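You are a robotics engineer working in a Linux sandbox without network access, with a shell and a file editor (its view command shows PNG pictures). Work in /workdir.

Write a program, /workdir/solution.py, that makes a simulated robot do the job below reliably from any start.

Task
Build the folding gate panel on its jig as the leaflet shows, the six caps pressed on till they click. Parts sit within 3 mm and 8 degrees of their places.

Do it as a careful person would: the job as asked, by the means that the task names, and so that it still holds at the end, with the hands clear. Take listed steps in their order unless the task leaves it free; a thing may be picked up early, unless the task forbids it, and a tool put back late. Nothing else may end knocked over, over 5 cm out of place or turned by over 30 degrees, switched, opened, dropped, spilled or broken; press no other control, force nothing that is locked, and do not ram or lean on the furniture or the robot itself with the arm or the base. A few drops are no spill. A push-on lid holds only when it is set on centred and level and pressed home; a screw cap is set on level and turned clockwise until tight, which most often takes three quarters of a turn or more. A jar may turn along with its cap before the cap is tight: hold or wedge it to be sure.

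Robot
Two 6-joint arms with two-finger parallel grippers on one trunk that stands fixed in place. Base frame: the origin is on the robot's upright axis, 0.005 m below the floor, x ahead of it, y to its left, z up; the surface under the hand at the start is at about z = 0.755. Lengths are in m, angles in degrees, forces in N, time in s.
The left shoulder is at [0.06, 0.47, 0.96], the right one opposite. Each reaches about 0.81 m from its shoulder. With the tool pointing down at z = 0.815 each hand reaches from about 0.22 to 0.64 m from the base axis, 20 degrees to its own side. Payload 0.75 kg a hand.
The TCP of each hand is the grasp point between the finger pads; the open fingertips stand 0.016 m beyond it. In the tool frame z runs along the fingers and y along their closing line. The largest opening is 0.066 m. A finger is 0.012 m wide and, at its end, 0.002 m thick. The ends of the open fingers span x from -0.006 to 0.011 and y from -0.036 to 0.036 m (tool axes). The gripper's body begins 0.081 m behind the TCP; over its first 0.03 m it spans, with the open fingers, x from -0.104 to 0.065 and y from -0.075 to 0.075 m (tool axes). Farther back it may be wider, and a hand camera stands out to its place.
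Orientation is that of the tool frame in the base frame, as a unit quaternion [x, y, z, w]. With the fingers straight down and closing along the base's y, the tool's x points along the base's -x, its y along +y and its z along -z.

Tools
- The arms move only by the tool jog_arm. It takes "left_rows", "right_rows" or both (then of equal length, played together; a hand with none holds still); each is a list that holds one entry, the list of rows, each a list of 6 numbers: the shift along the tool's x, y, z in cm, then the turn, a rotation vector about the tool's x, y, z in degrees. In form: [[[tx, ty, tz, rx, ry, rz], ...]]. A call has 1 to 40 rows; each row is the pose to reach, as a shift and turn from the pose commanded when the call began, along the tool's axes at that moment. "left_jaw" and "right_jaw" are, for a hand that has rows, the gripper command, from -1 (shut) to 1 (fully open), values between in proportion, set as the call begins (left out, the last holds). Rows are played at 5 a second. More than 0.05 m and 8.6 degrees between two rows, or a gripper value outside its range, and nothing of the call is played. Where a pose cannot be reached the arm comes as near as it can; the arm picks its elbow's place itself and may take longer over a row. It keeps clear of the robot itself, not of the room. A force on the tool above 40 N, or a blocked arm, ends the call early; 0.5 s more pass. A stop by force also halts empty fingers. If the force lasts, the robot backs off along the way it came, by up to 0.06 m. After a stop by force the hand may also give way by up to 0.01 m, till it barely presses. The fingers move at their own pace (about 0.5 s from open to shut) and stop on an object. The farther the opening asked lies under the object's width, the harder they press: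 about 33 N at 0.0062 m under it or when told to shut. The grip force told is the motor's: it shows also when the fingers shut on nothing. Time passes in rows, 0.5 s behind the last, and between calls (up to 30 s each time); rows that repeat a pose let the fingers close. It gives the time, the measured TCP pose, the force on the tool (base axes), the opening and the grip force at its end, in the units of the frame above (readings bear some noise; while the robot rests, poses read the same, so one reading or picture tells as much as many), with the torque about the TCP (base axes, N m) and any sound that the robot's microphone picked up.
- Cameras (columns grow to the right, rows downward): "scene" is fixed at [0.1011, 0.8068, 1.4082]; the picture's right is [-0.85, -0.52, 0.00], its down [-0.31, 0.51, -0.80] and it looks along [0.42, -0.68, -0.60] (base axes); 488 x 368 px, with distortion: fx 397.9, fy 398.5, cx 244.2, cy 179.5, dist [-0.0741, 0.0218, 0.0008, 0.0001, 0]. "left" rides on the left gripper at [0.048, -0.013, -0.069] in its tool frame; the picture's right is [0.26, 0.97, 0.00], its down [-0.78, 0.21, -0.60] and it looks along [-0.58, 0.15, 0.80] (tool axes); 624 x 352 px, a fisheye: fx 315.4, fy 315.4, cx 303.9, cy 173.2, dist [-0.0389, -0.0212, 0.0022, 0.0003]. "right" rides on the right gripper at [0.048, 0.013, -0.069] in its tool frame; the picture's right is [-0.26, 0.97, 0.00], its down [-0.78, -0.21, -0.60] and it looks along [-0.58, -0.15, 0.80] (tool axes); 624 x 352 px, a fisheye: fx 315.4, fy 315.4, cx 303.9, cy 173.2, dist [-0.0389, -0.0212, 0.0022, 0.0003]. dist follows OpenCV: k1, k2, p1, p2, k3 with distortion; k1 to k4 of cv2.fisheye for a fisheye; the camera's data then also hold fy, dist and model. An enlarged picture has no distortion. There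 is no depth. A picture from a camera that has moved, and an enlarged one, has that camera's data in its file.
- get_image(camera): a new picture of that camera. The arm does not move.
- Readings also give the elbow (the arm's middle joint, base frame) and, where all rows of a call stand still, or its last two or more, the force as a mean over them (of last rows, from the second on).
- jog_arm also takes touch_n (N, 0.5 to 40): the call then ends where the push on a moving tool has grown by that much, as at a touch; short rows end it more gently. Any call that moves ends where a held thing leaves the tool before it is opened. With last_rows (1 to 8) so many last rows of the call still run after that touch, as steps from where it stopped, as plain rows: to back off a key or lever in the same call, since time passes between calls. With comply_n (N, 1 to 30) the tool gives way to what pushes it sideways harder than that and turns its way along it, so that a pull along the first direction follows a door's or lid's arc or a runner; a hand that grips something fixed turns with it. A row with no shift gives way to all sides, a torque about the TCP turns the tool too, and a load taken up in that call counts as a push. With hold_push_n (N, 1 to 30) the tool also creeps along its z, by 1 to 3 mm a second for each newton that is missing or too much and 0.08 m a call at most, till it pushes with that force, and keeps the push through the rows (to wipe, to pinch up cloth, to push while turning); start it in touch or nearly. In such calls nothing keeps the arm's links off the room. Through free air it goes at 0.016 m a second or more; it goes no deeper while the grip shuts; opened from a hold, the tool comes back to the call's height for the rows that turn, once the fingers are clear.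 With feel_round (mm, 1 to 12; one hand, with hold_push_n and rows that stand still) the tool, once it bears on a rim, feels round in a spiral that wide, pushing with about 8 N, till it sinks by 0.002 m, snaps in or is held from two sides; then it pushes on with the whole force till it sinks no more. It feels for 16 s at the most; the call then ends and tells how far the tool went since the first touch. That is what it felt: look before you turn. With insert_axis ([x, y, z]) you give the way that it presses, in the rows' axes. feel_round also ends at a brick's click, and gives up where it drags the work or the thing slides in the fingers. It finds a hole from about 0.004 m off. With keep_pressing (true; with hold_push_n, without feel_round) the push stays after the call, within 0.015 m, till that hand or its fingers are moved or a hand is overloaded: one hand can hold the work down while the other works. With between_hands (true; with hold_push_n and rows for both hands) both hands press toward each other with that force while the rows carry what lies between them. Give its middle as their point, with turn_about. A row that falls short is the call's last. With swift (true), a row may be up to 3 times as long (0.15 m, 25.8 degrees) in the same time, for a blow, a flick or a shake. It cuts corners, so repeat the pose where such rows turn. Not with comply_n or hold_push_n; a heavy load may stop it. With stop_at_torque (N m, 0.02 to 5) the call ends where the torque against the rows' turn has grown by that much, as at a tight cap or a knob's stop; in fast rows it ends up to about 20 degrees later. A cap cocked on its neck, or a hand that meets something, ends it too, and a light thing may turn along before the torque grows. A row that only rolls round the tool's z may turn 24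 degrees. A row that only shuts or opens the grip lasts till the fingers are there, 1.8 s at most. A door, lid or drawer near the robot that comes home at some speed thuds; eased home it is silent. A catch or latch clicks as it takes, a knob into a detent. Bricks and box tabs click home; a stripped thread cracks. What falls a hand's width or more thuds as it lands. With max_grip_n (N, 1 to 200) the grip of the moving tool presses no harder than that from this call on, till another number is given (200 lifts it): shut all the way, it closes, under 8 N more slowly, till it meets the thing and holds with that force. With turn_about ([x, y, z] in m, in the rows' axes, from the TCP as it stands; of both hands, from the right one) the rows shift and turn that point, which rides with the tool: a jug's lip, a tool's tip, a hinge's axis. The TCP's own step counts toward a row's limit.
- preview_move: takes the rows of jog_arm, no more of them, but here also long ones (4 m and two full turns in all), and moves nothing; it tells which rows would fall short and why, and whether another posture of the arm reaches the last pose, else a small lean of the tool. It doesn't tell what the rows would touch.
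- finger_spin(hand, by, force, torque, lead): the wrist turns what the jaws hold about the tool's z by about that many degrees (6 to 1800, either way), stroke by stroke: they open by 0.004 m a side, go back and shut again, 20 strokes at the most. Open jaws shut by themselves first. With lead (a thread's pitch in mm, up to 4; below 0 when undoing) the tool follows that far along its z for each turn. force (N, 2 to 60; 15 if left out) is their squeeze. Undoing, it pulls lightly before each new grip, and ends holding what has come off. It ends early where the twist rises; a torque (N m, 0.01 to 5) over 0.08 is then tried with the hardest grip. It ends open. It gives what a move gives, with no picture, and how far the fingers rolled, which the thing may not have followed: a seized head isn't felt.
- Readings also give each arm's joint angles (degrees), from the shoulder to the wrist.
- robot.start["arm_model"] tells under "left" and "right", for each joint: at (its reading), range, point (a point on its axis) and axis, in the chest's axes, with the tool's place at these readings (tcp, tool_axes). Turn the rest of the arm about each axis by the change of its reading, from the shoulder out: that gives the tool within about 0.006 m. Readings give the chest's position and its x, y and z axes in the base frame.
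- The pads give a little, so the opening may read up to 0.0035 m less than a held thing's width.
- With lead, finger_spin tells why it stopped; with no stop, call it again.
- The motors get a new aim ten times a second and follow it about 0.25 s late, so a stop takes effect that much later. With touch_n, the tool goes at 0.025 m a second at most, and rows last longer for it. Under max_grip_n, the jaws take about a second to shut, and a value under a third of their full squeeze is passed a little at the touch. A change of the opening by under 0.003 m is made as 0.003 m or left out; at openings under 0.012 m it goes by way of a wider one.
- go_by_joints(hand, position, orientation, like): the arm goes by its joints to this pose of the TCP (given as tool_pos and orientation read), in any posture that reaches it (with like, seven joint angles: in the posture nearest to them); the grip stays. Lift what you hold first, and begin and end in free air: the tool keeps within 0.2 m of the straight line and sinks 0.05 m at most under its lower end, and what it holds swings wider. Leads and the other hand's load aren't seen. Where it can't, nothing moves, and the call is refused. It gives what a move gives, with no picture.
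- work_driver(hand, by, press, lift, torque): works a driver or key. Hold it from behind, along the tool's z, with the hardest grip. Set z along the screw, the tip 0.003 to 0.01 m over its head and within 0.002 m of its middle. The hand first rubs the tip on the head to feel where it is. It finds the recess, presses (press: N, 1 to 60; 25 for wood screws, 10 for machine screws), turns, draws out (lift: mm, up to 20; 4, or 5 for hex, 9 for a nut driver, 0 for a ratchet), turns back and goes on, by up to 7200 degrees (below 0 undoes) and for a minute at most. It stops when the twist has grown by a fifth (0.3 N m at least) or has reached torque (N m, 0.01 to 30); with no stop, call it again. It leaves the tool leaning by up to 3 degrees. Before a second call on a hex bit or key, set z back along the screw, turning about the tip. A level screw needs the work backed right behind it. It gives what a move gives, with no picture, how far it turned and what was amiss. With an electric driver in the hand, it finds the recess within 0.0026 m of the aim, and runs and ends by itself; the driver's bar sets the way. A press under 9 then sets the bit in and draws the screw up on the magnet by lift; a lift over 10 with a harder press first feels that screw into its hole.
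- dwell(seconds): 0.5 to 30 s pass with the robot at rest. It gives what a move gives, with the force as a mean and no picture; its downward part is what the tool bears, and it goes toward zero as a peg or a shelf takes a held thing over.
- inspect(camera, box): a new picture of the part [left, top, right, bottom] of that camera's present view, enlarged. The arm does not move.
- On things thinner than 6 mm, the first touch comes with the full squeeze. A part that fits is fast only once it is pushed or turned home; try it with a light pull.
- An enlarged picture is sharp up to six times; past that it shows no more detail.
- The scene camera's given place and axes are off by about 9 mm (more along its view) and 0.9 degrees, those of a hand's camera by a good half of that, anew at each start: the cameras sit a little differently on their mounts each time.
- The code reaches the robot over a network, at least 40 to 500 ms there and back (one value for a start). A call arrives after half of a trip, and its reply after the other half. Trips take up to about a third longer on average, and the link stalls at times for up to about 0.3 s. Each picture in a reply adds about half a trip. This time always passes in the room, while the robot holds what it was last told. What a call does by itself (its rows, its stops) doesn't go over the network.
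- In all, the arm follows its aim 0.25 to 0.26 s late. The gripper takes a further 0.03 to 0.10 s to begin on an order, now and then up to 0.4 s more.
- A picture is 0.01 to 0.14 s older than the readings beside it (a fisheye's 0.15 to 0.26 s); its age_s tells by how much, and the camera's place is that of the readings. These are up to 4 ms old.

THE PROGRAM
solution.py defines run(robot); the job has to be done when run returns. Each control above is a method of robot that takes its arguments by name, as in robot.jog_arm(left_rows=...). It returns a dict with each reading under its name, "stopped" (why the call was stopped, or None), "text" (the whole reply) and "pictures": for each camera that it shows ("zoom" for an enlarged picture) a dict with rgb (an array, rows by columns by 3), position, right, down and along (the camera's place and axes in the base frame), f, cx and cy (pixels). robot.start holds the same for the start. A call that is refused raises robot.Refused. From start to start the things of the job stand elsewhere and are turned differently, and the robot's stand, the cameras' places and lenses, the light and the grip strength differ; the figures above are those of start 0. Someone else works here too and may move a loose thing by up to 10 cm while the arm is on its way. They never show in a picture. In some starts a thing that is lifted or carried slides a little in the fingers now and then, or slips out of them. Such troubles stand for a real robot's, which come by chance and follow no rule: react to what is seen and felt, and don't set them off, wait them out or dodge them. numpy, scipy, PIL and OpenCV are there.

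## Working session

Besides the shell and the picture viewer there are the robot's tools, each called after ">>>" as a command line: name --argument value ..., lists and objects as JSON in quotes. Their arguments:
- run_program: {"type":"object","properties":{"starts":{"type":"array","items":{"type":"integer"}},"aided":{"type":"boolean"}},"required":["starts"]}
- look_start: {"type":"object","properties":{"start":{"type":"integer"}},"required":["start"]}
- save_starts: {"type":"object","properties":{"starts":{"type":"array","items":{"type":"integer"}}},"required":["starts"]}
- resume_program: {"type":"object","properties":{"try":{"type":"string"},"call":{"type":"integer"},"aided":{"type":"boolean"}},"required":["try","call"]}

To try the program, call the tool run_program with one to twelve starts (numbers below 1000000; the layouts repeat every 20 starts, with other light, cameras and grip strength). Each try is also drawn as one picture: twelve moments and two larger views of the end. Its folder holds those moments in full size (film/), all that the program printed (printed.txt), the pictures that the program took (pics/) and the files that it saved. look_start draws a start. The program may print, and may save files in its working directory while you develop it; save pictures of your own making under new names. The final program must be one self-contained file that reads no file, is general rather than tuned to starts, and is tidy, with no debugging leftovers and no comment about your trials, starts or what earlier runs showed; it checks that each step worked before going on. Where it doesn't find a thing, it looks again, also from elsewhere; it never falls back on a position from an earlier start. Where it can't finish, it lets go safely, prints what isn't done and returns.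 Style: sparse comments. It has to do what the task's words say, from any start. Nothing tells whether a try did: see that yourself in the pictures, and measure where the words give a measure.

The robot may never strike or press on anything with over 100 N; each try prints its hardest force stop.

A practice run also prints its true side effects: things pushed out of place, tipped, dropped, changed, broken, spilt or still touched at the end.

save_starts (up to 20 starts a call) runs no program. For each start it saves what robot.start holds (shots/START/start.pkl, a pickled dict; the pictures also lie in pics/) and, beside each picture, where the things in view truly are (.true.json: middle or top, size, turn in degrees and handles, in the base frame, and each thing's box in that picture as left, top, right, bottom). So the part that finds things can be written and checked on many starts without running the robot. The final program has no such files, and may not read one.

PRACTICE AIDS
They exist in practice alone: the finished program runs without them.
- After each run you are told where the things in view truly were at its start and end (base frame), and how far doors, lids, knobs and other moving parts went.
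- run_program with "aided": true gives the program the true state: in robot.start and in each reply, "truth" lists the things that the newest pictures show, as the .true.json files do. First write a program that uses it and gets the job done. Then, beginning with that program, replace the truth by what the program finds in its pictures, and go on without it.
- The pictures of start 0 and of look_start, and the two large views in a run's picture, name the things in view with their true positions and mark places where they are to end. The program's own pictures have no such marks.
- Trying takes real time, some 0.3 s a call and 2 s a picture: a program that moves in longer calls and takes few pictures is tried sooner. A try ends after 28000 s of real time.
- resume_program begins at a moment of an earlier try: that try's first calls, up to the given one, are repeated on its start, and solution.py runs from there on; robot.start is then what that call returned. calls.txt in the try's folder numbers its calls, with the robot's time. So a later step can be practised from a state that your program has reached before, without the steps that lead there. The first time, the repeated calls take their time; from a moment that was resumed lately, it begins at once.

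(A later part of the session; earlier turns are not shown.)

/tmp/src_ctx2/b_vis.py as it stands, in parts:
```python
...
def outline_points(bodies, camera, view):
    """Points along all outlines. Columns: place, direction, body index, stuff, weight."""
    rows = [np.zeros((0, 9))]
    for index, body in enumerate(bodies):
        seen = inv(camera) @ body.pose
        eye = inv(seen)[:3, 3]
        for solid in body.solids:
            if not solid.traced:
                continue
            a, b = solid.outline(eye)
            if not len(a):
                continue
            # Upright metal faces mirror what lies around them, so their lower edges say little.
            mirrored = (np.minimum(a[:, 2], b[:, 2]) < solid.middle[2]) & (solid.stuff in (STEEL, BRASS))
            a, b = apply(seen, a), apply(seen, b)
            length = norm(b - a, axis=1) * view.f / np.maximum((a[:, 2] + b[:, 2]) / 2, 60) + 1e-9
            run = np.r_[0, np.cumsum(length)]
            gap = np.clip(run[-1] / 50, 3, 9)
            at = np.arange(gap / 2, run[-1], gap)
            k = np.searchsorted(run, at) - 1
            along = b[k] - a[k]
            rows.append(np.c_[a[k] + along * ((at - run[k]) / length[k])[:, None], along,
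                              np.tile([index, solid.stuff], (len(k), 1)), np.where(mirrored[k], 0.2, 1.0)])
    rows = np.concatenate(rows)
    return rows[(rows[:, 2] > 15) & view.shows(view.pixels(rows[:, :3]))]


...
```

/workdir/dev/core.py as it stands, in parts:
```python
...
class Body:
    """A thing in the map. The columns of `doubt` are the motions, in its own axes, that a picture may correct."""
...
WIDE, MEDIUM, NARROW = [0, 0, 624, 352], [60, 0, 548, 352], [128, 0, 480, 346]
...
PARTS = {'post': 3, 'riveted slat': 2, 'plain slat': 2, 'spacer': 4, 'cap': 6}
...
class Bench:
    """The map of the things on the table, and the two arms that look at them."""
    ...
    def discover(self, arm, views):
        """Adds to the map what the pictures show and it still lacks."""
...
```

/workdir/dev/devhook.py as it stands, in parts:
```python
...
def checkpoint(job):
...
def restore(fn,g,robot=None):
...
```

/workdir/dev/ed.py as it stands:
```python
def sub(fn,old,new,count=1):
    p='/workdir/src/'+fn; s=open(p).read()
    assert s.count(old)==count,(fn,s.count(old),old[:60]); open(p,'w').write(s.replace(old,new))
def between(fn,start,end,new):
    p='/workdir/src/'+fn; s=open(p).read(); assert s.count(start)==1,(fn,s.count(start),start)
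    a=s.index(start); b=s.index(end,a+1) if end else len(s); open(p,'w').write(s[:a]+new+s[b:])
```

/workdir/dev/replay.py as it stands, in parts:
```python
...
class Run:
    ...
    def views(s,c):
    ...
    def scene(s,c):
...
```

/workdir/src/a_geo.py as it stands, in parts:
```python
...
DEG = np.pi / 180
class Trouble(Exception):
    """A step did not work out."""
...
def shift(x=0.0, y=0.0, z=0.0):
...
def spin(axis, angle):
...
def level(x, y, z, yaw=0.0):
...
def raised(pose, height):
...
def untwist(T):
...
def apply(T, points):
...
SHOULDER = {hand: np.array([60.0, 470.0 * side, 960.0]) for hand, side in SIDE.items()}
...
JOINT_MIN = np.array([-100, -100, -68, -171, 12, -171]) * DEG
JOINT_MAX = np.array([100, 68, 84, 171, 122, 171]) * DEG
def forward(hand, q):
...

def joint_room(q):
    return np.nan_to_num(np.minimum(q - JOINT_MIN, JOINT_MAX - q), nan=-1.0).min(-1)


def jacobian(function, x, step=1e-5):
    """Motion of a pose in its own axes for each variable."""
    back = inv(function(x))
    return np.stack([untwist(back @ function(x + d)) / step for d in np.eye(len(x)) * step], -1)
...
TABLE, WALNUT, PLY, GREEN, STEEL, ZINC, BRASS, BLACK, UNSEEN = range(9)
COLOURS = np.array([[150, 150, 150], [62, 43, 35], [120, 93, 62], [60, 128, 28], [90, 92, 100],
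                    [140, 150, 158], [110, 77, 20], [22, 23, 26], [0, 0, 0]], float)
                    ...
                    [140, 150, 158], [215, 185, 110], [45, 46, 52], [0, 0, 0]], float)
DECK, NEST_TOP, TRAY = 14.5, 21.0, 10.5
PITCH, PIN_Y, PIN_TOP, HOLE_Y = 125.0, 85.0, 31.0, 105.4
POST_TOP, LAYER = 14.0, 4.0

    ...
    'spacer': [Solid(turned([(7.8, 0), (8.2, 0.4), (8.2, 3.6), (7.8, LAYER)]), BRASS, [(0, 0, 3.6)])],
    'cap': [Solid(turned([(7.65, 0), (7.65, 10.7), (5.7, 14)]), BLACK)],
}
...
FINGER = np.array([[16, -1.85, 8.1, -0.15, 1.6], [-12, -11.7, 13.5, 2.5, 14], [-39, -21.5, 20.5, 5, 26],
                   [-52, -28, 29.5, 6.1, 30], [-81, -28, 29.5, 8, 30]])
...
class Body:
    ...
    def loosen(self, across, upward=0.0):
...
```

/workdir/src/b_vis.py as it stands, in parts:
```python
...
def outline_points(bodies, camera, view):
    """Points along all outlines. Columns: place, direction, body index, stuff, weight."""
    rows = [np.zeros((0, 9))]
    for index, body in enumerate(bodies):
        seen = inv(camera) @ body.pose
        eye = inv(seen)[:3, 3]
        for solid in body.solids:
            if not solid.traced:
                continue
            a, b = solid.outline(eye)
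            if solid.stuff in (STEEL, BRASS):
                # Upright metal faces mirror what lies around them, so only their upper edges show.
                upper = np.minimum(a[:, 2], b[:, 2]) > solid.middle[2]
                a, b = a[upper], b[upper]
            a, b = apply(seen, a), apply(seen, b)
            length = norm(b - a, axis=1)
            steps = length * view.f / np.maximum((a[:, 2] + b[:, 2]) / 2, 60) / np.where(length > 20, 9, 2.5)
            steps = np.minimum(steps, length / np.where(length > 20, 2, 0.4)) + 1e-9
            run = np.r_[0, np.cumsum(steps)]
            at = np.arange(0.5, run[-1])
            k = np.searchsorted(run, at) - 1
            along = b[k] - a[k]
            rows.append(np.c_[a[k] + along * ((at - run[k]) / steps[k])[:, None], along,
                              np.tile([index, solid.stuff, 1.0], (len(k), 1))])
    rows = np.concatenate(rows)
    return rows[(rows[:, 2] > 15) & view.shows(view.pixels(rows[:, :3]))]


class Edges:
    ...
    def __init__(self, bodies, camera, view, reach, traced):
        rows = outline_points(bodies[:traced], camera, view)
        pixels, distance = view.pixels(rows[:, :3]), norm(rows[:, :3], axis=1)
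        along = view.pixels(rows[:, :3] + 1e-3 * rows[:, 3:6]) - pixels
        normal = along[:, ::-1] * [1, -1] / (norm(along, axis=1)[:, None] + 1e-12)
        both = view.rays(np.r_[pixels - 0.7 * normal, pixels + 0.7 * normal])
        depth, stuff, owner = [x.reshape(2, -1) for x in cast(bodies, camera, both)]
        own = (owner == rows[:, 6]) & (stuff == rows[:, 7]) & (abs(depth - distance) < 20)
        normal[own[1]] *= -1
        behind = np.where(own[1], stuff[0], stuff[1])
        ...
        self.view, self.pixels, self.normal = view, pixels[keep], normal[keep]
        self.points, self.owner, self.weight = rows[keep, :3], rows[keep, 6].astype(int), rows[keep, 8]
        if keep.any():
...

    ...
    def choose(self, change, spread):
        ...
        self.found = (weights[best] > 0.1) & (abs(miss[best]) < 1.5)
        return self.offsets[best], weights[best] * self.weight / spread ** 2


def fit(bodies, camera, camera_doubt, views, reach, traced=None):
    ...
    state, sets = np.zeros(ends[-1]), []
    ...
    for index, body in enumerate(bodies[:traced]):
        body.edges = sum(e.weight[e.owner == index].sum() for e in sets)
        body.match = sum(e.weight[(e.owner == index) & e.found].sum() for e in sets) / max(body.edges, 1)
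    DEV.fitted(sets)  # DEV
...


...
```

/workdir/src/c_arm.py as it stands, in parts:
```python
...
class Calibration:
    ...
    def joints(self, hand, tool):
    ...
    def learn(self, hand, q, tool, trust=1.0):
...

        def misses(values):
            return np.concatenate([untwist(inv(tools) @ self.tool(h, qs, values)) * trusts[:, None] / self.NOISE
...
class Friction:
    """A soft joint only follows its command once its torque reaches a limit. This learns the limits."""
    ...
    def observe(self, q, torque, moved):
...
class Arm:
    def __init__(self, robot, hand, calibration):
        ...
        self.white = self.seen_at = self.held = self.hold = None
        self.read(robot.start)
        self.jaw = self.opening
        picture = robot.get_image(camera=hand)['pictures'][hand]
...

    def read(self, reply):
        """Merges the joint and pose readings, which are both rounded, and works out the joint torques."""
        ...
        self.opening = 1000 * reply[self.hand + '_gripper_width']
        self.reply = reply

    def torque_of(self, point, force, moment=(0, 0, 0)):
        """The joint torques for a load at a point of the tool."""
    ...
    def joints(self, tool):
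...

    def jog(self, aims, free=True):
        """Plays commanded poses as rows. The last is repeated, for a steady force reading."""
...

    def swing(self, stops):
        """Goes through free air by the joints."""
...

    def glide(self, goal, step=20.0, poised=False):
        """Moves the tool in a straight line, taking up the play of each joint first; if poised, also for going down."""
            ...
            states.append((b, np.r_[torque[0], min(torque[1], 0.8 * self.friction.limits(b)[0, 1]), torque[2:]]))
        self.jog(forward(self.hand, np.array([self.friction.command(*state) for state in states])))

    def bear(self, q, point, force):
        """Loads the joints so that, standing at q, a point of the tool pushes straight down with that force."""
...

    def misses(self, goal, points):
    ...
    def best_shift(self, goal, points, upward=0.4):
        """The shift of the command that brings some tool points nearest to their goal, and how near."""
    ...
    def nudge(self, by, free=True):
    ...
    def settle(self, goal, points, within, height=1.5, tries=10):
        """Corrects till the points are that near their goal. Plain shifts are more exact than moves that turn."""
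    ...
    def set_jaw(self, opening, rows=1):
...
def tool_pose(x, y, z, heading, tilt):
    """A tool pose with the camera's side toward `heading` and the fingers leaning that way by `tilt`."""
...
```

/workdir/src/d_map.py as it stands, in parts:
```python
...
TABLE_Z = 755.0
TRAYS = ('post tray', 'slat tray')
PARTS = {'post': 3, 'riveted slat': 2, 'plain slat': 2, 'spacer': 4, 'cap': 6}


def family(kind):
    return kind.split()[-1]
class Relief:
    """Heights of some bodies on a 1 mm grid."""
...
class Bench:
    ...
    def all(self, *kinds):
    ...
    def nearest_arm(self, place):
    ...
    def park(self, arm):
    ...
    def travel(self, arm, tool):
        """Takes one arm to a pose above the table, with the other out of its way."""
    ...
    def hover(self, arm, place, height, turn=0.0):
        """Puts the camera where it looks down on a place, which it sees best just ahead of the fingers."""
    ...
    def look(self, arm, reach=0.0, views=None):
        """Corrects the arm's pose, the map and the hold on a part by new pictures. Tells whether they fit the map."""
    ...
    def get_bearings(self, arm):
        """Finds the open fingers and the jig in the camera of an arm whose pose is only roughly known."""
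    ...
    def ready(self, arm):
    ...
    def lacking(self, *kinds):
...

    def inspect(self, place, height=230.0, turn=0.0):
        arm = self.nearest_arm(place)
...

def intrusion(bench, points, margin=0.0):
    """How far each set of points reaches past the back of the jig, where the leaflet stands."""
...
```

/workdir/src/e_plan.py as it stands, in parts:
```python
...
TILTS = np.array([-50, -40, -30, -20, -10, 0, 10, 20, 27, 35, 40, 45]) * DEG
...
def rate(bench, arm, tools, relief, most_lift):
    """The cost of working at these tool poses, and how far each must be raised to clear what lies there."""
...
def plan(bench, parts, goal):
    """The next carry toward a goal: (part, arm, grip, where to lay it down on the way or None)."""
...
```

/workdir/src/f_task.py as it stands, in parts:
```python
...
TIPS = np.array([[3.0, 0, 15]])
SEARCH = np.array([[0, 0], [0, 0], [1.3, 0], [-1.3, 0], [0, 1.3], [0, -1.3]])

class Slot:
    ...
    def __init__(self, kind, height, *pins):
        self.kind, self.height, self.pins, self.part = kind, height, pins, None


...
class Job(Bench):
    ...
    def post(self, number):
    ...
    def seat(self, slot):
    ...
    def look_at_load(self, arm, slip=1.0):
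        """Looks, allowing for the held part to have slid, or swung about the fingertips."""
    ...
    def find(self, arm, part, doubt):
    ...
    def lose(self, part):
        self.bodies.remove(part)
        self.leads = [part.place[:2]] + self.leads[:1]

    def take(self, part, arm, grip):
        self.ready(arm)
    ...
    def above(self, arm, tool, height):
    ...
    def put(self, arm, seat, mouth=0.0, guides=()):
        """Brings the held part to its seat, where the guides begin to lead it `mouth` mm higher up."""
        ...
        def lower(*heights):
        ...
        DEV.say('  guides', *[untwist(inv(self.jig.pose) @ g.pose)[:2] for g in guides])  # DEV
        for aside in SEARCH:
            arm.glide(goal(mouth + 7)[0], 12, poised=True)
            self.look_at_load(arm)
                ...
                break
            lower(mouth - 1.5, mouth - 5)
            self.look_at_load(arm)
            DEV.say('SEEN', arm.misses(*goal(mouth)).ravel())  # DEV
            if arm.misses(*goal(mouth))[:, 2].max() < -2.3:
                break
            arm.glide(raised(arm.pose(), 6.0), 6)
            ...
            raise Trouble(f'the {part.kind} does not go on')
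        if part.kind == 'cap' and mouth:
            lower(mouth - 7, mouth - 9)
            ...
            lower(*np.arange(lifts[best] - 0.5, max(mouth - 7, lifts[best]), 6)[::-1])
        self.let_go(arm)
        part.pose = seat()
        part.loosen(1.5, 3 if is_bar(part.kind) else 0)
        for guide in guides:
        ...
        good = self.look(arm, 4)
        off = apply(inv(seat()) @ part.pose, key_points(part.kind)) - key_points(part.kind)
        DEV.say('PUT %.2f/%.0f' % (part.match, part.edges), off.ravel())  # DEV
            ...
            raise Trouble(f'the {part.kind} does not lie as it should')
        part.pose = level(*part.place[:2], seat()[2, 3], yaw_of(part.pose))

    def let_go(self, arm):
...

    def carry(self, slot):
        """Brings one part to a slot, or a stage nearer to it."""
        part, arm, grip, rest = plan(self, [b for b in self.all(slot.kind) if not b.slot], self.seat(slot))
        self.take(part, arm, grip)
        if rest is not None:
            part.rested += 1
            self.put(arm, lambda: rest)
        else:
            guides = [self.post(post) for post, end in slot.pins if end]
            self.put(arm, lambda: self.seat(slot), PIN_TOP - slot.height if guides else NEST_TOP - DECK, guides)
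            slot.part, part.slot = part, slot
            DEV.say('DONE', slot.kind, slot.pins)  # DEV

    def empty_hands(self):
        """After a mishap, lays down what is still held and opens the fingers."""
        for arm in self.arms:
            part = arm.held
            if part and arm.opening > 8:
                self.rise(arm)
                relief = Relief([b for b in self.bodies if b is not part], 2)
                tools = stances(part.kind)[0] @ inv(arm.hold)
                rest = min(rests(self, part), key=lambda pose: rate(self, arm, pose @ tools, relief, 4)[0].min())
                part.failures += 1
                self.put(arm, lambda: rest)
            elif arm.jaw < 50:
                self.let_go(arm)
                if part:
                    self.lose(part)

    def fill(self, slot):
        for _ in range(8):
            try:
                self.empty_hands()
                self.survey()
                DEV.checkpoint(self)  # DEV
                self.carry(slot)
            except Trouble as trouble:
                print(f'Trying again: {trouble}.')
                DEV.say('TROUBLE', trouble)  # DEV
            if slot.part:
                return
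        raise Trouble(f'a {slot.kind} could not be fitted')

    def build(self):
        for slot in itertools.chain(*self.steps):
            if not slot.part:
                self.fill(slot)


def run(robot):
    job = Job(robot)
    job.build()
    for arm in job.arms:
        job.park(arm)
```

```bash
cd /workdir
python - <<'E'
import sys; sys.path.insert(0,'dev')
from ed import *
sub('a_geo.py','''def joint_room(q):
    return np.nan_to_num(np.minimum(q - JOINT_MIN, JOINT_MAX - q), nan=-1.0).min(-1)
''','''def joint_room(q):
    """How far the joints are from their ends and, counted as an angle, the hand from the robot's body."""
    hand = apply(forward('left', q), [[0, 0, 16], [-115, 0, -110], [65, 0, -90], [0, -75, -100], [0, 75, -100]])
    clear = np.minimum(norm((hand - SHOULDER['left'])[..., :2], axis=-1) - 100,
                       np.maximum(hand[..., 0] - 205, hand[..., 2] - 860))
    return np.nan_to_num(np.concatenate([q - JOINT_MIN, JOINT_MAX - q, clear / 200], -1), nan=-1.0).min(-1)
''')
between('a_geo.py','COLOURS = np','DECK, NEST','''COLOURS = np.array([[150, 150, 150], [66, 53, 44], [110, 94, 74], [64, 129, 33], [88, 93, 98],
                    [112, 122, 131], [82, 64, 27], [29, 30, 33], [0, 0, 0]], float)
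GLARING = np.array([[150, 150, 150], [84, 69, 58], [128, 111, 89], [130, 185, 100], [170, 172, 178],
                    [142, 152, 161], [215, 185, 110], [48, 49, 54], [0, 0, 0]], float)
''')
sub('b_vis.py','''body index, stuff, weight."""
    rows = [np.zeros((0, 9))]''','''body index, stuff."""
    rows = [np.zeros((0, 8))]''')
sub('b_vis.py','''            steps = length * view.f / np.maximum((a[:, 2] + b[:, 2]) / 2, 60) / np.where(length > 20, 9, 2.5)
''','''            steps = length * view.f / np.maximum((a[:, 2] + b[:, 2]) / 2, 60)
            steps /= np.where(length > 20, np.clip(steps.sum() / 120, 3, 9), 2.5)
''')
sub('b_vis.py','np.tile([index, solid.stuff, 1.0]','np.tile([index, solid.stuff]')
sub('b_vis.py','self.points, self.owner, self.weight = rows[keep, :3], rows[keep, 6].astype(int), rows[keep, 8]','self.points, self.owner = rows[keep, :3], rows[keep, 6].astype(int)')
sub('b_vis.py','weights[best] * self.weight / spread ** 2','weights[best] / spread ** 2')
sub('b_vis.py','sum(e.weight[e.owner == index].sum() for e in sets)','sum((e.owner == index).sum() for e in sets)')
sub('b_vis.py','sum(e.weight[(e.owner == index) & e.found].sum() for e in sets)','sum(e.found[e.owner == index].sum() for e in sets)')
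E
cat > dev/disc.py <<'E'
import sys; sys.path.insert(0,'/workdir/dev')
from replay import *
class FArm:
    def __init__(s,k): s.k=k; s.mount=k['mount']; s.opening=k['opening']; s.hand=k['hand']; s.held=None
    def pose(s): return s.k['tool']
def bench_at(R,c,keep=lambda b:b.kind not in PARTS):
    B,cam=R.scene(c); b=Bench.__new__(Bench); b.bodies=[x.loosen(0) for x in B[:-1] if keep(x)]; b.jig=B[0]; return b,FArm(R.looks[c]),B
if __name__=='__main__':
    for a in sys.argv[1:]:
        if 'start' in a: R=Run(a); run=a; continue
        c=int(a); b,arm,B=bench_at(R,c); del DEV.EV[:]; b.discover(arm,R.views(c))
        print(run,c,' '.join('%s %.2f/%d'%(x.kind[:3]+x.kind[-4:]*('tray' in x.kind),x.match,x.edges) for x in b.bodies[1:]),'| rejected',[(e['kind'][:3],float(max(e['all'])[0]),int(max(e['all'])[1])) for _,k,e in DEV.EV if k=='try' and .35<max(e['all'])[0]<=.55])
E
python dev/build.py && for r in 19 7; do grep " look " runs/018_start$r/dev.txt | head -10 | cut -d' ' -f1 | tr -d '[' | xargs; done
```

```text
8 14 17 21 25 30 34 38 42 45
8 14 17 21 25 28 32 35 39 42
```

```bash
cd /workdir && python dev/disc.py 018_start10 17 21 25 30 34 38 42 018_start19 17 21 25 30 34 38 42 018_start7 17 21 25 28 32 35 39 | cut -c1-260
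```

```text
018_start10 17 slatray 0.89/37 pos 0.99/272 pos 0.77/276 pos 0.77/152 postray 1.00/214 spa 0.80/30 spa 0.76/37 spa 0.77/31 spa 0.64/36 | rejected [('riv', 0.38, 253), ('pla', 0.36, 107), ('cap', 0.49, 49)]
018_start10 21 postray 0.00/0 riv 0.97/278 pla 0.97/289 riv 0.92/268 pla 0.81/160 slatray 0.95/186 cap 1.00/35 cap 1.00/97 cap 0.81/81 cap 0.87/78 cap 1.00/45 | rejected [('pla', 0.37, 185), ('cap', 0.4, 78), ('cap', 0.36, 28)]
018_start10 25 slatray 0.00/0 pos 0.91/271 pos 0.98/301 pos 0.99/139 postray 0.98/218 spa 0.95/44 spa 0.86/43 spa 0.68/38 spa 0.93/41 | rejected [('riv', 0.36, 199), ('cap', 0.42, 69)]
018_start10 30 postray 0.00/0 riv 1.00/282 pla 0.92/282 riv 0.87/230 pla 0.91/186 slatray 0.99/177 cap 0.95/38 cap 1.00/88 cap 0.79/80 cap 0.91/78 | rejected [('cap', 0.41, 80), ('cap', 0.41, 61)]
018_start10 34 slatray 0.00/0 pos 0.86/262 pos 0.96/228 pos 0.98/179 postray 0.96/222 spa 0.80/49 spa 0.84/51 spa 0.90/40 spa 0.95/37 | rejected [('riv', 0.45, 127), ('riv', 0.42, 117), ('cap', 0.4, 86)]
018_start10 38 postray 0.00/0 slatray 0.91/201 riv 0.98/315 pla 0.88/275 pla 0.78/203 cap 1.00/88 cap 0.99/85 cap 1.00/85 cap 0.99/86 cap 0.86/83 cap 0.90/80 | rejected []
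018_start10 42 slatray 0.00/0 pos 0.86/290 pos 0.94/195 pos 0.97/147 postray 0.96/200 spa 0.83/54 spa 1.00/53 spa 0.95/56 | rejected [('riv', 0.4, 168), ('riv', 0.39, 207), ('riv', 0.39, 175), ('cap', 0.48, 27), ('cap', 0.41, 27)]
018_start19 17 slatray 0.94/34 pos 0.99/261 pos 0.98/270 pos 0.79/230 postray 1.00/231 spa 0.81/32 spa 0.97/32 spa 0.79/33 spa 0.72/32 | rejected [('riv', 0.4, 241), ('riv', 0.37, 259), ('pla', 0.37, 191), ('riv', 0.36, 262), ('riv', 0.39, 247), ('cap', 0.45, 
018_start19 21 postray 0.00/0 pla 0.96/295 riv 0.99/281 riv 0.93/267 pla 0.79/173 slatray 0.96/184 cap 0.98/102 cap 1.00/36 cap 0.98/92 cap 0.86/83 cap 1.00/43 | rejected []
018_start19 25 slatray 0.00/0 pos 0.95/259 pos 0.85/265 pos 0.92/238 postray 1.00/204 spa 0.89/45 spa 0.85/46 | rejected [('riv', 0.41, 222), ('riv', 0.38, 200), ('riv', 0.37, 189), ('cap', 0.42, 80)]
018_start19 30 postray 0.00/0 pla 0.91/279 riv 0.99/291 pla 0.84/231 riv 0.84/171 slatray 0.97/175 cap 1.00/40 cap 0.97/93 cap 0.86/83 | rejected [('spa', 0.43, 23), ('cap', 0.42, 57)]
018_start19 34 slatray 0.00/0 pos 0.97/246 pos 0.88/242 pos 0.67/193 postray 0.99/178 spa 0.91/46 spa 0.96/45 spa 0.79/38 | rejected [('riv', 0.41, 193), ('riv', 0.41, 221), ('riv', 0.45, 146), ('riv', 0.41, 175)]
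018_start19 38 postray 0.00/0 slatray 0.80/222 riv 0.97/324 pla 0.82/297 pla 0.77/183 cap 0.98/96 cap 0.96/91 cap 0.94/88 cap 1.00/89 cap 1.00/91 cap 0.87/85 | rejected [('riv', 0.45, 87)]
018_start19 42 slatray 0.00/0 pos 0.87/193 pos 0.80/201 pos 0.83/212 postray 0.99/219 spa 0.81/53 spa 0.81/54 spa 0.78/50 spa 0.83/54 | rejected [('riv', 0.39, 264), ('riv', 0.36, 242), ('cap', 0.45, 60), ('cap', 0.46, 28), ('cap', 0.42, 26)]
018_start7 17 slatray 1.00/37 pos 0.97/274 pos 0.99/272 pos 0.69/165 postray 0.93/222 spa 1.00/32 spa 0.94/31 spa 0.84/32 spa 0.84/32 | rejected [('riv', 0.38, 252), ('riv', 0.39, 111), ('cap', 0.53, 19)]
018_start7 21 postray 0.00/0 pla 0.97/283 riv 0.86/266 riv 0.97/273 pla 0.95/151 slatray 0.93/176 cap 0.97/88 cap 1.00/96 cap 0.97/86 cap 1.00/35 cap 0.99/86 cap 0.80/80 | rejected []
018_start7 25 slatray 0.00/0 pos 0.95/275 pos 0.97/262 pos 0.80/252 postray 0.92/196 spa 0.98/47 spa 0.96/45 | rejected []
018_start7 28 slatray 0.00/0 pos 0.81/241 pos 0.95/229 pos 0.74/150 postray 0.76/168 spa 0.96/46 spa 0.91/43 | rejected [('riv', 0.4, 174), ('riv', 0.37, 65)]
018_start7 32 slatray 0.00/0 pos 0.73/210 pos 0.91/202 pos 0.94/219 postray 0.92/229 spa 0.95/55 spa 0.94/52 spa 0.95/56 spa 0.93/55 | rejected [('riv', 0.38, 220), ('cap', 0.41, 29)]
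018_start7 35 slatray 0.00/0 pos 0.93/317 pos 0.82/314 pos 0.97/272 postray 0.91/255 spa 0.93/43 | rejected [('riv', 0.41, 196)]
018_start7 39 slatray 0.00/0 pos 0.67/295 pos 0.76/217 pos 0.98/186 postray 0.68/202 spa 0.90/41 spa 0.87/47 spa 0.98/47 spa 0.96/27 | rejected [('riv', 0.41, 203)]
```

```bash
cd /workdir && python - <<'E'
import sys; sys.path.insert(0,'dev')
from ed import *
between('c_arm.py','    def jog(self','    def swing','''    def jog(self, aims, free=True, origin=None):
        """Plays commanded poses as rows. The last is repeated, for a steady force reading."""
        origin = forward(self.hand, self.command if origin is None else origin)
        rows = (untwist(inv(origin) @ aims) * np.r_[[0.1] * 3, [1 / DEG] * 3]).round(5).tolist()
        before = self.q
        try:
            self.read(self.robot.jog_arm(**{self.hand + '_rows': [rows + rows[-1:] * 2],
                                            self.hand + '_jaw': float(np.clip(self.jaw / 33 - 1, -1, 1))}))
        except self.robot.Refused as refusal:
            raise Trouble(f'the {self.hand} arm refused: {refusal}')
        stopped = self.reply['stopped']
        if stopped:
            self.read(self.robot.dwell(seconds=1.0))
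        if self.held and self.opening < 8:
            raise Trouble(f'the {self.held.kind} slipped out')
        if stopped:
            raise Trouble(stopped.split(';')[0])
        if free:
            self.friction.observe(self.q, self.torque, self.q - before)

''')
sub('c_arm.py','''        self.reply = reply
''','''        self.reply = reply
        self.clicked |= any(sound in str(reply.get('heard')) for sound in ('snap', 'click'))
''')
sub('c_arm.py','''        self.read(robot.start)
''','''        self.clicked = False
        self.read(robot.start)
''')
sub('c_arm.py','''        self.jog(forward(self.hand, np.array([self.friction.command(*state) for state in states])))
''','''        commands = np.array([self.friction.command(*state) for state in states])
        easing = np.linspace(self.command, commands[0], 2 + int(abs(self.command - commands[0]).max() / (2 * DEG)))
        self.jog(forward(self.hand, np.r_[easing[1:-1], commands]))
''')
between('c_arm.py','    def bear(self','    def misses','''    def press(self, point):
        """Loads the joints so that a touching point of the tool bears straight down, ever harder till a click."""
        first = command = self.command
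        step = -self.torque_of(point, [0, 0, 3.0]) / Friction.STIFFNESS
        start = apply(self.pose(), point)
        for _ in range(14):
            self.jog(forward(self.hand, command + [[0.5], [1.0]] * step), False, command)
            command, force = command + step, self.reply[self.hand + '_mean force']
            DEV.say('  PRESS', apply(self.pose(), point) - start, force)  # DEV
            if self.clicked or norm(force) > 35.5 or norm(apply(self.pose(), point) - start) > 8:
                break
        self.jog(forward(self.hand, np.linspace(command, first, 7)[1:]), False, command)

''')
between('d_map.py','    def inspect(self','def intrusion','''    def spare(self, kind):
        return [body for body in self.all(kind) if not body.slot]

    def inspect(self, place, turn=0.0, height=230.0):
        arm = self.nearest_arm(place)
        try:
            self.ready(arm)
            self.hover(arm, place, height, turn)
        except Trouble as trouble:
            print(f'Looking elsewhere: {trouble}.')
            return
        if arm.jaw < 66:
            arm.set_jaw(66.0)
        views = arm.views(MEDIUM, NARROW)
        for tray in self.all('tray'):
            tray.loosen(4)
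        if self.look(arm, 8, views):
            self.discover(arm, views)

    def survey(self, kind):
        """Looks around till the map holds the jig, the trays and a spare part of that kind."""
        if not self.jig and not any(self.get_bearings(arm) for arm in self.arms[::-1]):
            raise Trouble('the jig is not to be seen')
        for turn, place in itertools.product((0, 0.9), self.leads):
            if self.lacking():
                self.inspect(place, turn)
        self.leads = []
        bearing = np.arctan2(*self.jig.place[1::-1])
        for angle in (-90, 90, 130, -130, -50, 50):
            if len(self.all('tray')) < 2:
                self.inspect(apply(level(*self.jig.place, bearing + angle * DEG), [280, 0, 0]), height=360)
        if len(self.all('tray')) < 2:
            raise Trouble('a tray is not to be seen')
        for tray, kinds in STOCK.items():
            for offset, turn in SIGHTS[:3]:
                if not self.surveyed and (self.lacking(*kinds) or not turn):
                    self.inspect(self.all(tray)[0].place[:2] + offset, turn)
        self.surveyed = True
        boards = sorted(self.all('jig', 'tray'), key=lambda board: kind not in STOCK.get(board.kind, ()))
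        for board, (offset, turn) in itertools.product(boards, SIGHTS):
            if not self.spare(kind):
                self.inspect(board.place[:2] + offset, turn)
        if not self.spare(kind):
            raise Trouble(f'no spare {kind} is to be seen')


''')
sub('d_map.py','''TRAYS = ('post tray', 'slat tray')
''','''TRAYS = ('post tray', 'slat tray')
STOCK = {'slat tray': ('plain slat', 'riveted slat', 'cap'), 'post tray': ('post', 'spacer')}
SIGHTS = (((0, 0), 0), ((-70, -40), 0.7), ((-30, 60), -0.7), ((110, -90), 0.7), ((110, 90), -0.7),
          ((-130, 140), 0), ((-130, -140), 0))
''')
sub('f_task.py','''self.kind, self.height, self.pins, self.part = kind, height, pins, None
''','''self.kind, self.height, self.pins, self.part, self.done = kind, height, pins, None, False
''')
sub('f_task.py','''SEARCH = np.array([[0, 0], [0, 0], [1.3, 0], [-1.3, 0], [0, 1.3], [0, -1.3]])''',
'''# Aims toward the shoulder and across. A part that bears on a pin drifts outward, so they begin on the near side.
SEARCH = np.array([[0.4, 0], [0.9, 0], [0.4, 1.1], [0.4, -1.1], [-0.7, 0], [1.8, 0], [0.4, 0]])''')
sub('f_task.py','''        for aside in SEARCH:
''','''        arm.clicked = False
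        for aside in SEARCH @ spin('z', np.pi + arm.q[0])[:2, :2].T:
''')
sub('f_task.py','''            lower(mouth - 1.5, mouth - 5)
            self.look_at_load(arm)
''','''            lower(mouth - 1.5, mouth - 5)
            if arm.clicked:
                break
            self.look_at_load(arm)
''')
between('f_task.py',"        if part.kind == 'cap' and mouth:","        self.let_go(arm)\n        part.pose = seat()",'''        proud = SNAP * (part.kind == 'cap' and mouth > 0)
        lower(*np.arange(lifts[best] + proud - 0.5, max(mouth - 7, lifts[best] + proud), 6)[::-1])
''')
sub('f_task.py','''        part.pose = seat()
        part.loosen(1.5''','''        part.pose = raised(seat(), proud)
        part.loosen(1.5''')
sub('f_task.py','''off = apply(inv(seat()) @ part.pose, key''','''off = apply(inv(raised(seat(), proud)) @ part.pose, key''')
sub('f_task.py','''level(*part.place[:2], seat()[2, 3], yaw_of''','''level(*part.place[:2], seat()[2, 3] + proud, yaw_of''')
sub('a_geo.py','POST_TOP, LAYER = 14.0, 4.0','POST_TOP, LAYER, CAP_TOP, SNAP = 14.0, 4.0, 14.0, 2.3')
sub('a_geo.py','(5.7, 14)]','(5.7, CAP_TOP)]')
between('f_task.py','    def carry(self','    def empty_hands','''    def carry(self, slot):
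        """Brings one part to a slot, or a stage nearer to it."""
        part, arm, grip, rest = plan(self, self.spare(slot.kind), self.seat(slot))
        self.take(part, arm, grip)
        if rest is not None:
            part.rested += 1
            self.put(arm, lambda: rest)
        else:
            guides = [self.post(post) for post, end in slot.pins if end]
            self.put(arm, lambda: self.seat(slot), PIN_TOP - slot.height if guides else NEST_TOP - DECK, guides)
            slot.part, part.slot, slot.done = part, slot, slot.kind != 'cap' or arm.clicked
            DEV.say('DONE', slot.kind, slot.pins)  # DEV

    def press_home(self, slot):
        """Presses on a cap with the shut fingertips till it clicks."""
        cap = slot.part
        arm, where, point = plan_press(self, cap)

        def goal(height):
            return raised(cap.pose @ where, height), point[None]
        arm.jaw = 50.0
        self.travel(arm, self.above(arm, goal(0.0)[0], 30))
        self.find(arm, cap, 1)
        arm.jaw = 0.0
        arm.glide(goal(6.0)[0], 6, poised=True)
        arm.settle(*goal(4.0), 1.3, 2.0)
        arm.clicked = False
        for height in (0.0, -2.5):
            if arm.push < 1.5:
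                arm.nudge(arm.best_shift(*goal(height))[0], free=False)
                DEV.say('  DOWN %.1f' % height, arm.misses(*goal(0.0)).ravel(), 'push', arm.push)  # DEV
        arm.press(point)
        if arm.clicked:
            slot.done, cap.pose = True, level(*cap.place[:2], self.seat(slot)[2, 3])
        arm.glide(self.above(arm, arm.pose(), 45), 12)
        if not slot.done:
            raise Trouble('the cap did not click')

''')
between('f_task.py','    def fill(self',None,'''    def fill(self, slot):
        for _ in range(10):
            try:
                self.empty_hands()
                if slot.part:
                    self.press_home(slot)
                else:
                    self.survey(slot.kind)
                    DEV.checkpoint(self)  # DEV
                    self.carry(slot)
            except Trouble as trouble:
                print(f'Trying again: {trouble}.')
                DEV.say('TROUBLE', trouble)  # DEV
            if slot.done:
                return
        raise Trouble(f'a {slot.kind} could not be fitted')

    def build(self):
        for slot in itertools.chain(*self.steps):
            if not slot.done:
                self.fill(slot)

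    def withdraw(self):
        for step in [self.empty_hands] + [lambda arm=arm: self.park(arm) for arm in self.arms]:
            try:
                step()
            except Trouble as trouble:
                print(f'While withdrawing: {trouble}.')


def run(robot):
    job = Job(robot)
    try:
        job.build()
    except Trouble as trouble:
        print(f'Giving up: {trouble}.')
    job.withdraw()
    left = [slot.kind for slot in itertools.chain(*job.steps) if not slot.done]
    print('Not fitted: ' + ', '.join(f'{left.count(kind)} x {kind}' for kind in PARTS if kind in left)
          if left else 'The panel is built and all six caps have clicked.')
''')
sub('f_task.py','''        self.bodies.remove(part)
        self.leads''','''        self.bodies.remove(part)
        if part.slot:
            part.slot.part, part.slot.done = None, False
        self.leads''')
sub('f_task.py','''            elif arm.jaw < 50:
''','''            elif part or 0 < arm.jaw < 50 or arm.opening > 8 > arm.jaw:
''')
open('src/e_plan.py','a').write('''

def plan_press(bench, cap):
    """The arm, the tool's pose in the cap's axes and the point of the fingertips with which to press on a cap."""
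    tilt, heading = [g.ravel() for g in np.meshgrid(TILTS[TILTS > 0], np.arange(0, 360, 10) * DEG)]
    point = np.array([FINGER[0, 1], 0, FINGER[0, 0]])
    poses = tool_pose(0, 0, CAP_TOP, heading, tilt) @ shift(*-point)
    relief = Relief([b for b in bench.bodies if b is not cap], 2)
    costs = []
    for arm in bench.arms:
        q = np.nan_to_num(arm.joints(cap.pose @ poses))
        costs.append(rate(bench, arm, cap.pose @ poses, relief, 0.0)[0] + abs(tilt - 20 * DEG) + abs(q[:, 3])
                     + 0.5 * abs(q - arm.q).max(1))
    if not np.isfinite(np.min(costs)):
        raise Trouble('no arm can press on the cap')
    arm, best = np.unravel_index(np.argmin(costs), np.shape(costs))
    DEV.say('PLAN press', bench.arms[arm].hand, 'tilt %.0f cost %.1f' % (tilt[best] / DEG, np.min(costs)))  # DEV
    return bench.arms[arm], poses[best], point
''')
E
python dev/build.py && python -c "
import sys; sys.path.insert(0,'dev'); import core"; grep -n "leads" src/*.py
```

```text
src/d_map.py:43:        self.parked, self.leads = set(), []
src/d_map.py:287:        for turn, place in itertools.product((0, 0.9), self.leads):
src/d_map.py:290:        self.leads = []
src/f_task.py:76:        self.leads = [part.place[:2]] + self.leads[:1]
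src/f_task.py:83:        self.leads = [part.place[:2]]
```

```bash
cd /workdir && python - <<'E'
import sys; sys.path.insert(0,'dev')
from ed import *
sub('f_task.py','''            elif part or 0 < arm.jaw < 50 or arm.opening > 8 > arm.jaw:
''','''            elif arm.jaw < 50:
''')
sub('f_task.py','''        arm.glide(self.above(arm, arm.pose(), 45), 12)
''','''        arm.glide(self.above(arm, arm.pose(), 45), 12)
        arm.jaw = 50.0
''')
sub('d_map.py','self.parked, self.leads = set(), []','self.parked, self.leads, self.surveyed = set(), [], False')
sub('f_task.py','self.leads = [part.place[:2]] + self.leads[:1]','self.leads.append(part.place[:2])')
sub('f_task.py','        self.leads = [part.place[:2]]\n','')
E
python dev/build.py dev && cat > /tmp/t.py <<'E'
import sys; sys.path.insert(0,'/workdir/dev')
import core; from core import *
job=DEV.restore('/workdir/runs/018_start19/cp/543.pkl',vars(core))
for slot in job.steps[-1]:
    cap=Body('cap',raised(job.seat(slot),SNAP)); arm,where,p=plan_press(job,cap); print(slot.pins,arm.joints(cap.pose@where)/DEG)
    plan(job,job.spare('cap'),job.seat(slot))
E
python /tmp/t.py
```

```text
[-1 0s] PLAN press right tilt 20 cost 0.7
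((-1, -1),) [  37.65   49.41  -28.05   -3.28   50.58 -156.11]
[-1 0s] PLAN cap right tilt 27 off 0 cost 0.0 
[-1 0s] PLAN press right tilt 20 cost 0.6
((-1, 1),) [  49.23   26.68   15.34   -8.56   30.48 -148.29]
[-1 0s] PLAN cap right tilt 27 off 0 cost 0.0 
[-1 0s] PLAN press left tilt 27 cost 1.0
((0, -1),) [ -42.86   54.72  -34.89   -2.79   45.02 -158.04]
[-1 0s] PLAN cap right tilt 40 off 0 cost 0.3 
[-1 0s] PLAN press left tilt 20 cost 0.5
((0, 1),) [ -51.47   45.74  -19.44  -14.51   58.18 -101.6 ]
[-1 0s] PLAN cap right tilt 27 off 0 cost 0.0 
[-1 0s] PLAN press left tilt 20 cost 0.5
((1, -1),) [ -29.96   48.49  -24.89  -14.01   61.13 -101.28]
[-1 0s] PLAN cap right tilt 27 off 0 cost 3.1 rest [ 62.5 105.   14.5  -0. ]
[-1 0s] PLAN press left tilt 20 cost 0.3
((1, 1),) [-41.51  33.68   3.48 -16.17  58.27 -68.94]
[-1 0s] PLAN cap right tilt 35 off 0 cost 0.2 
```

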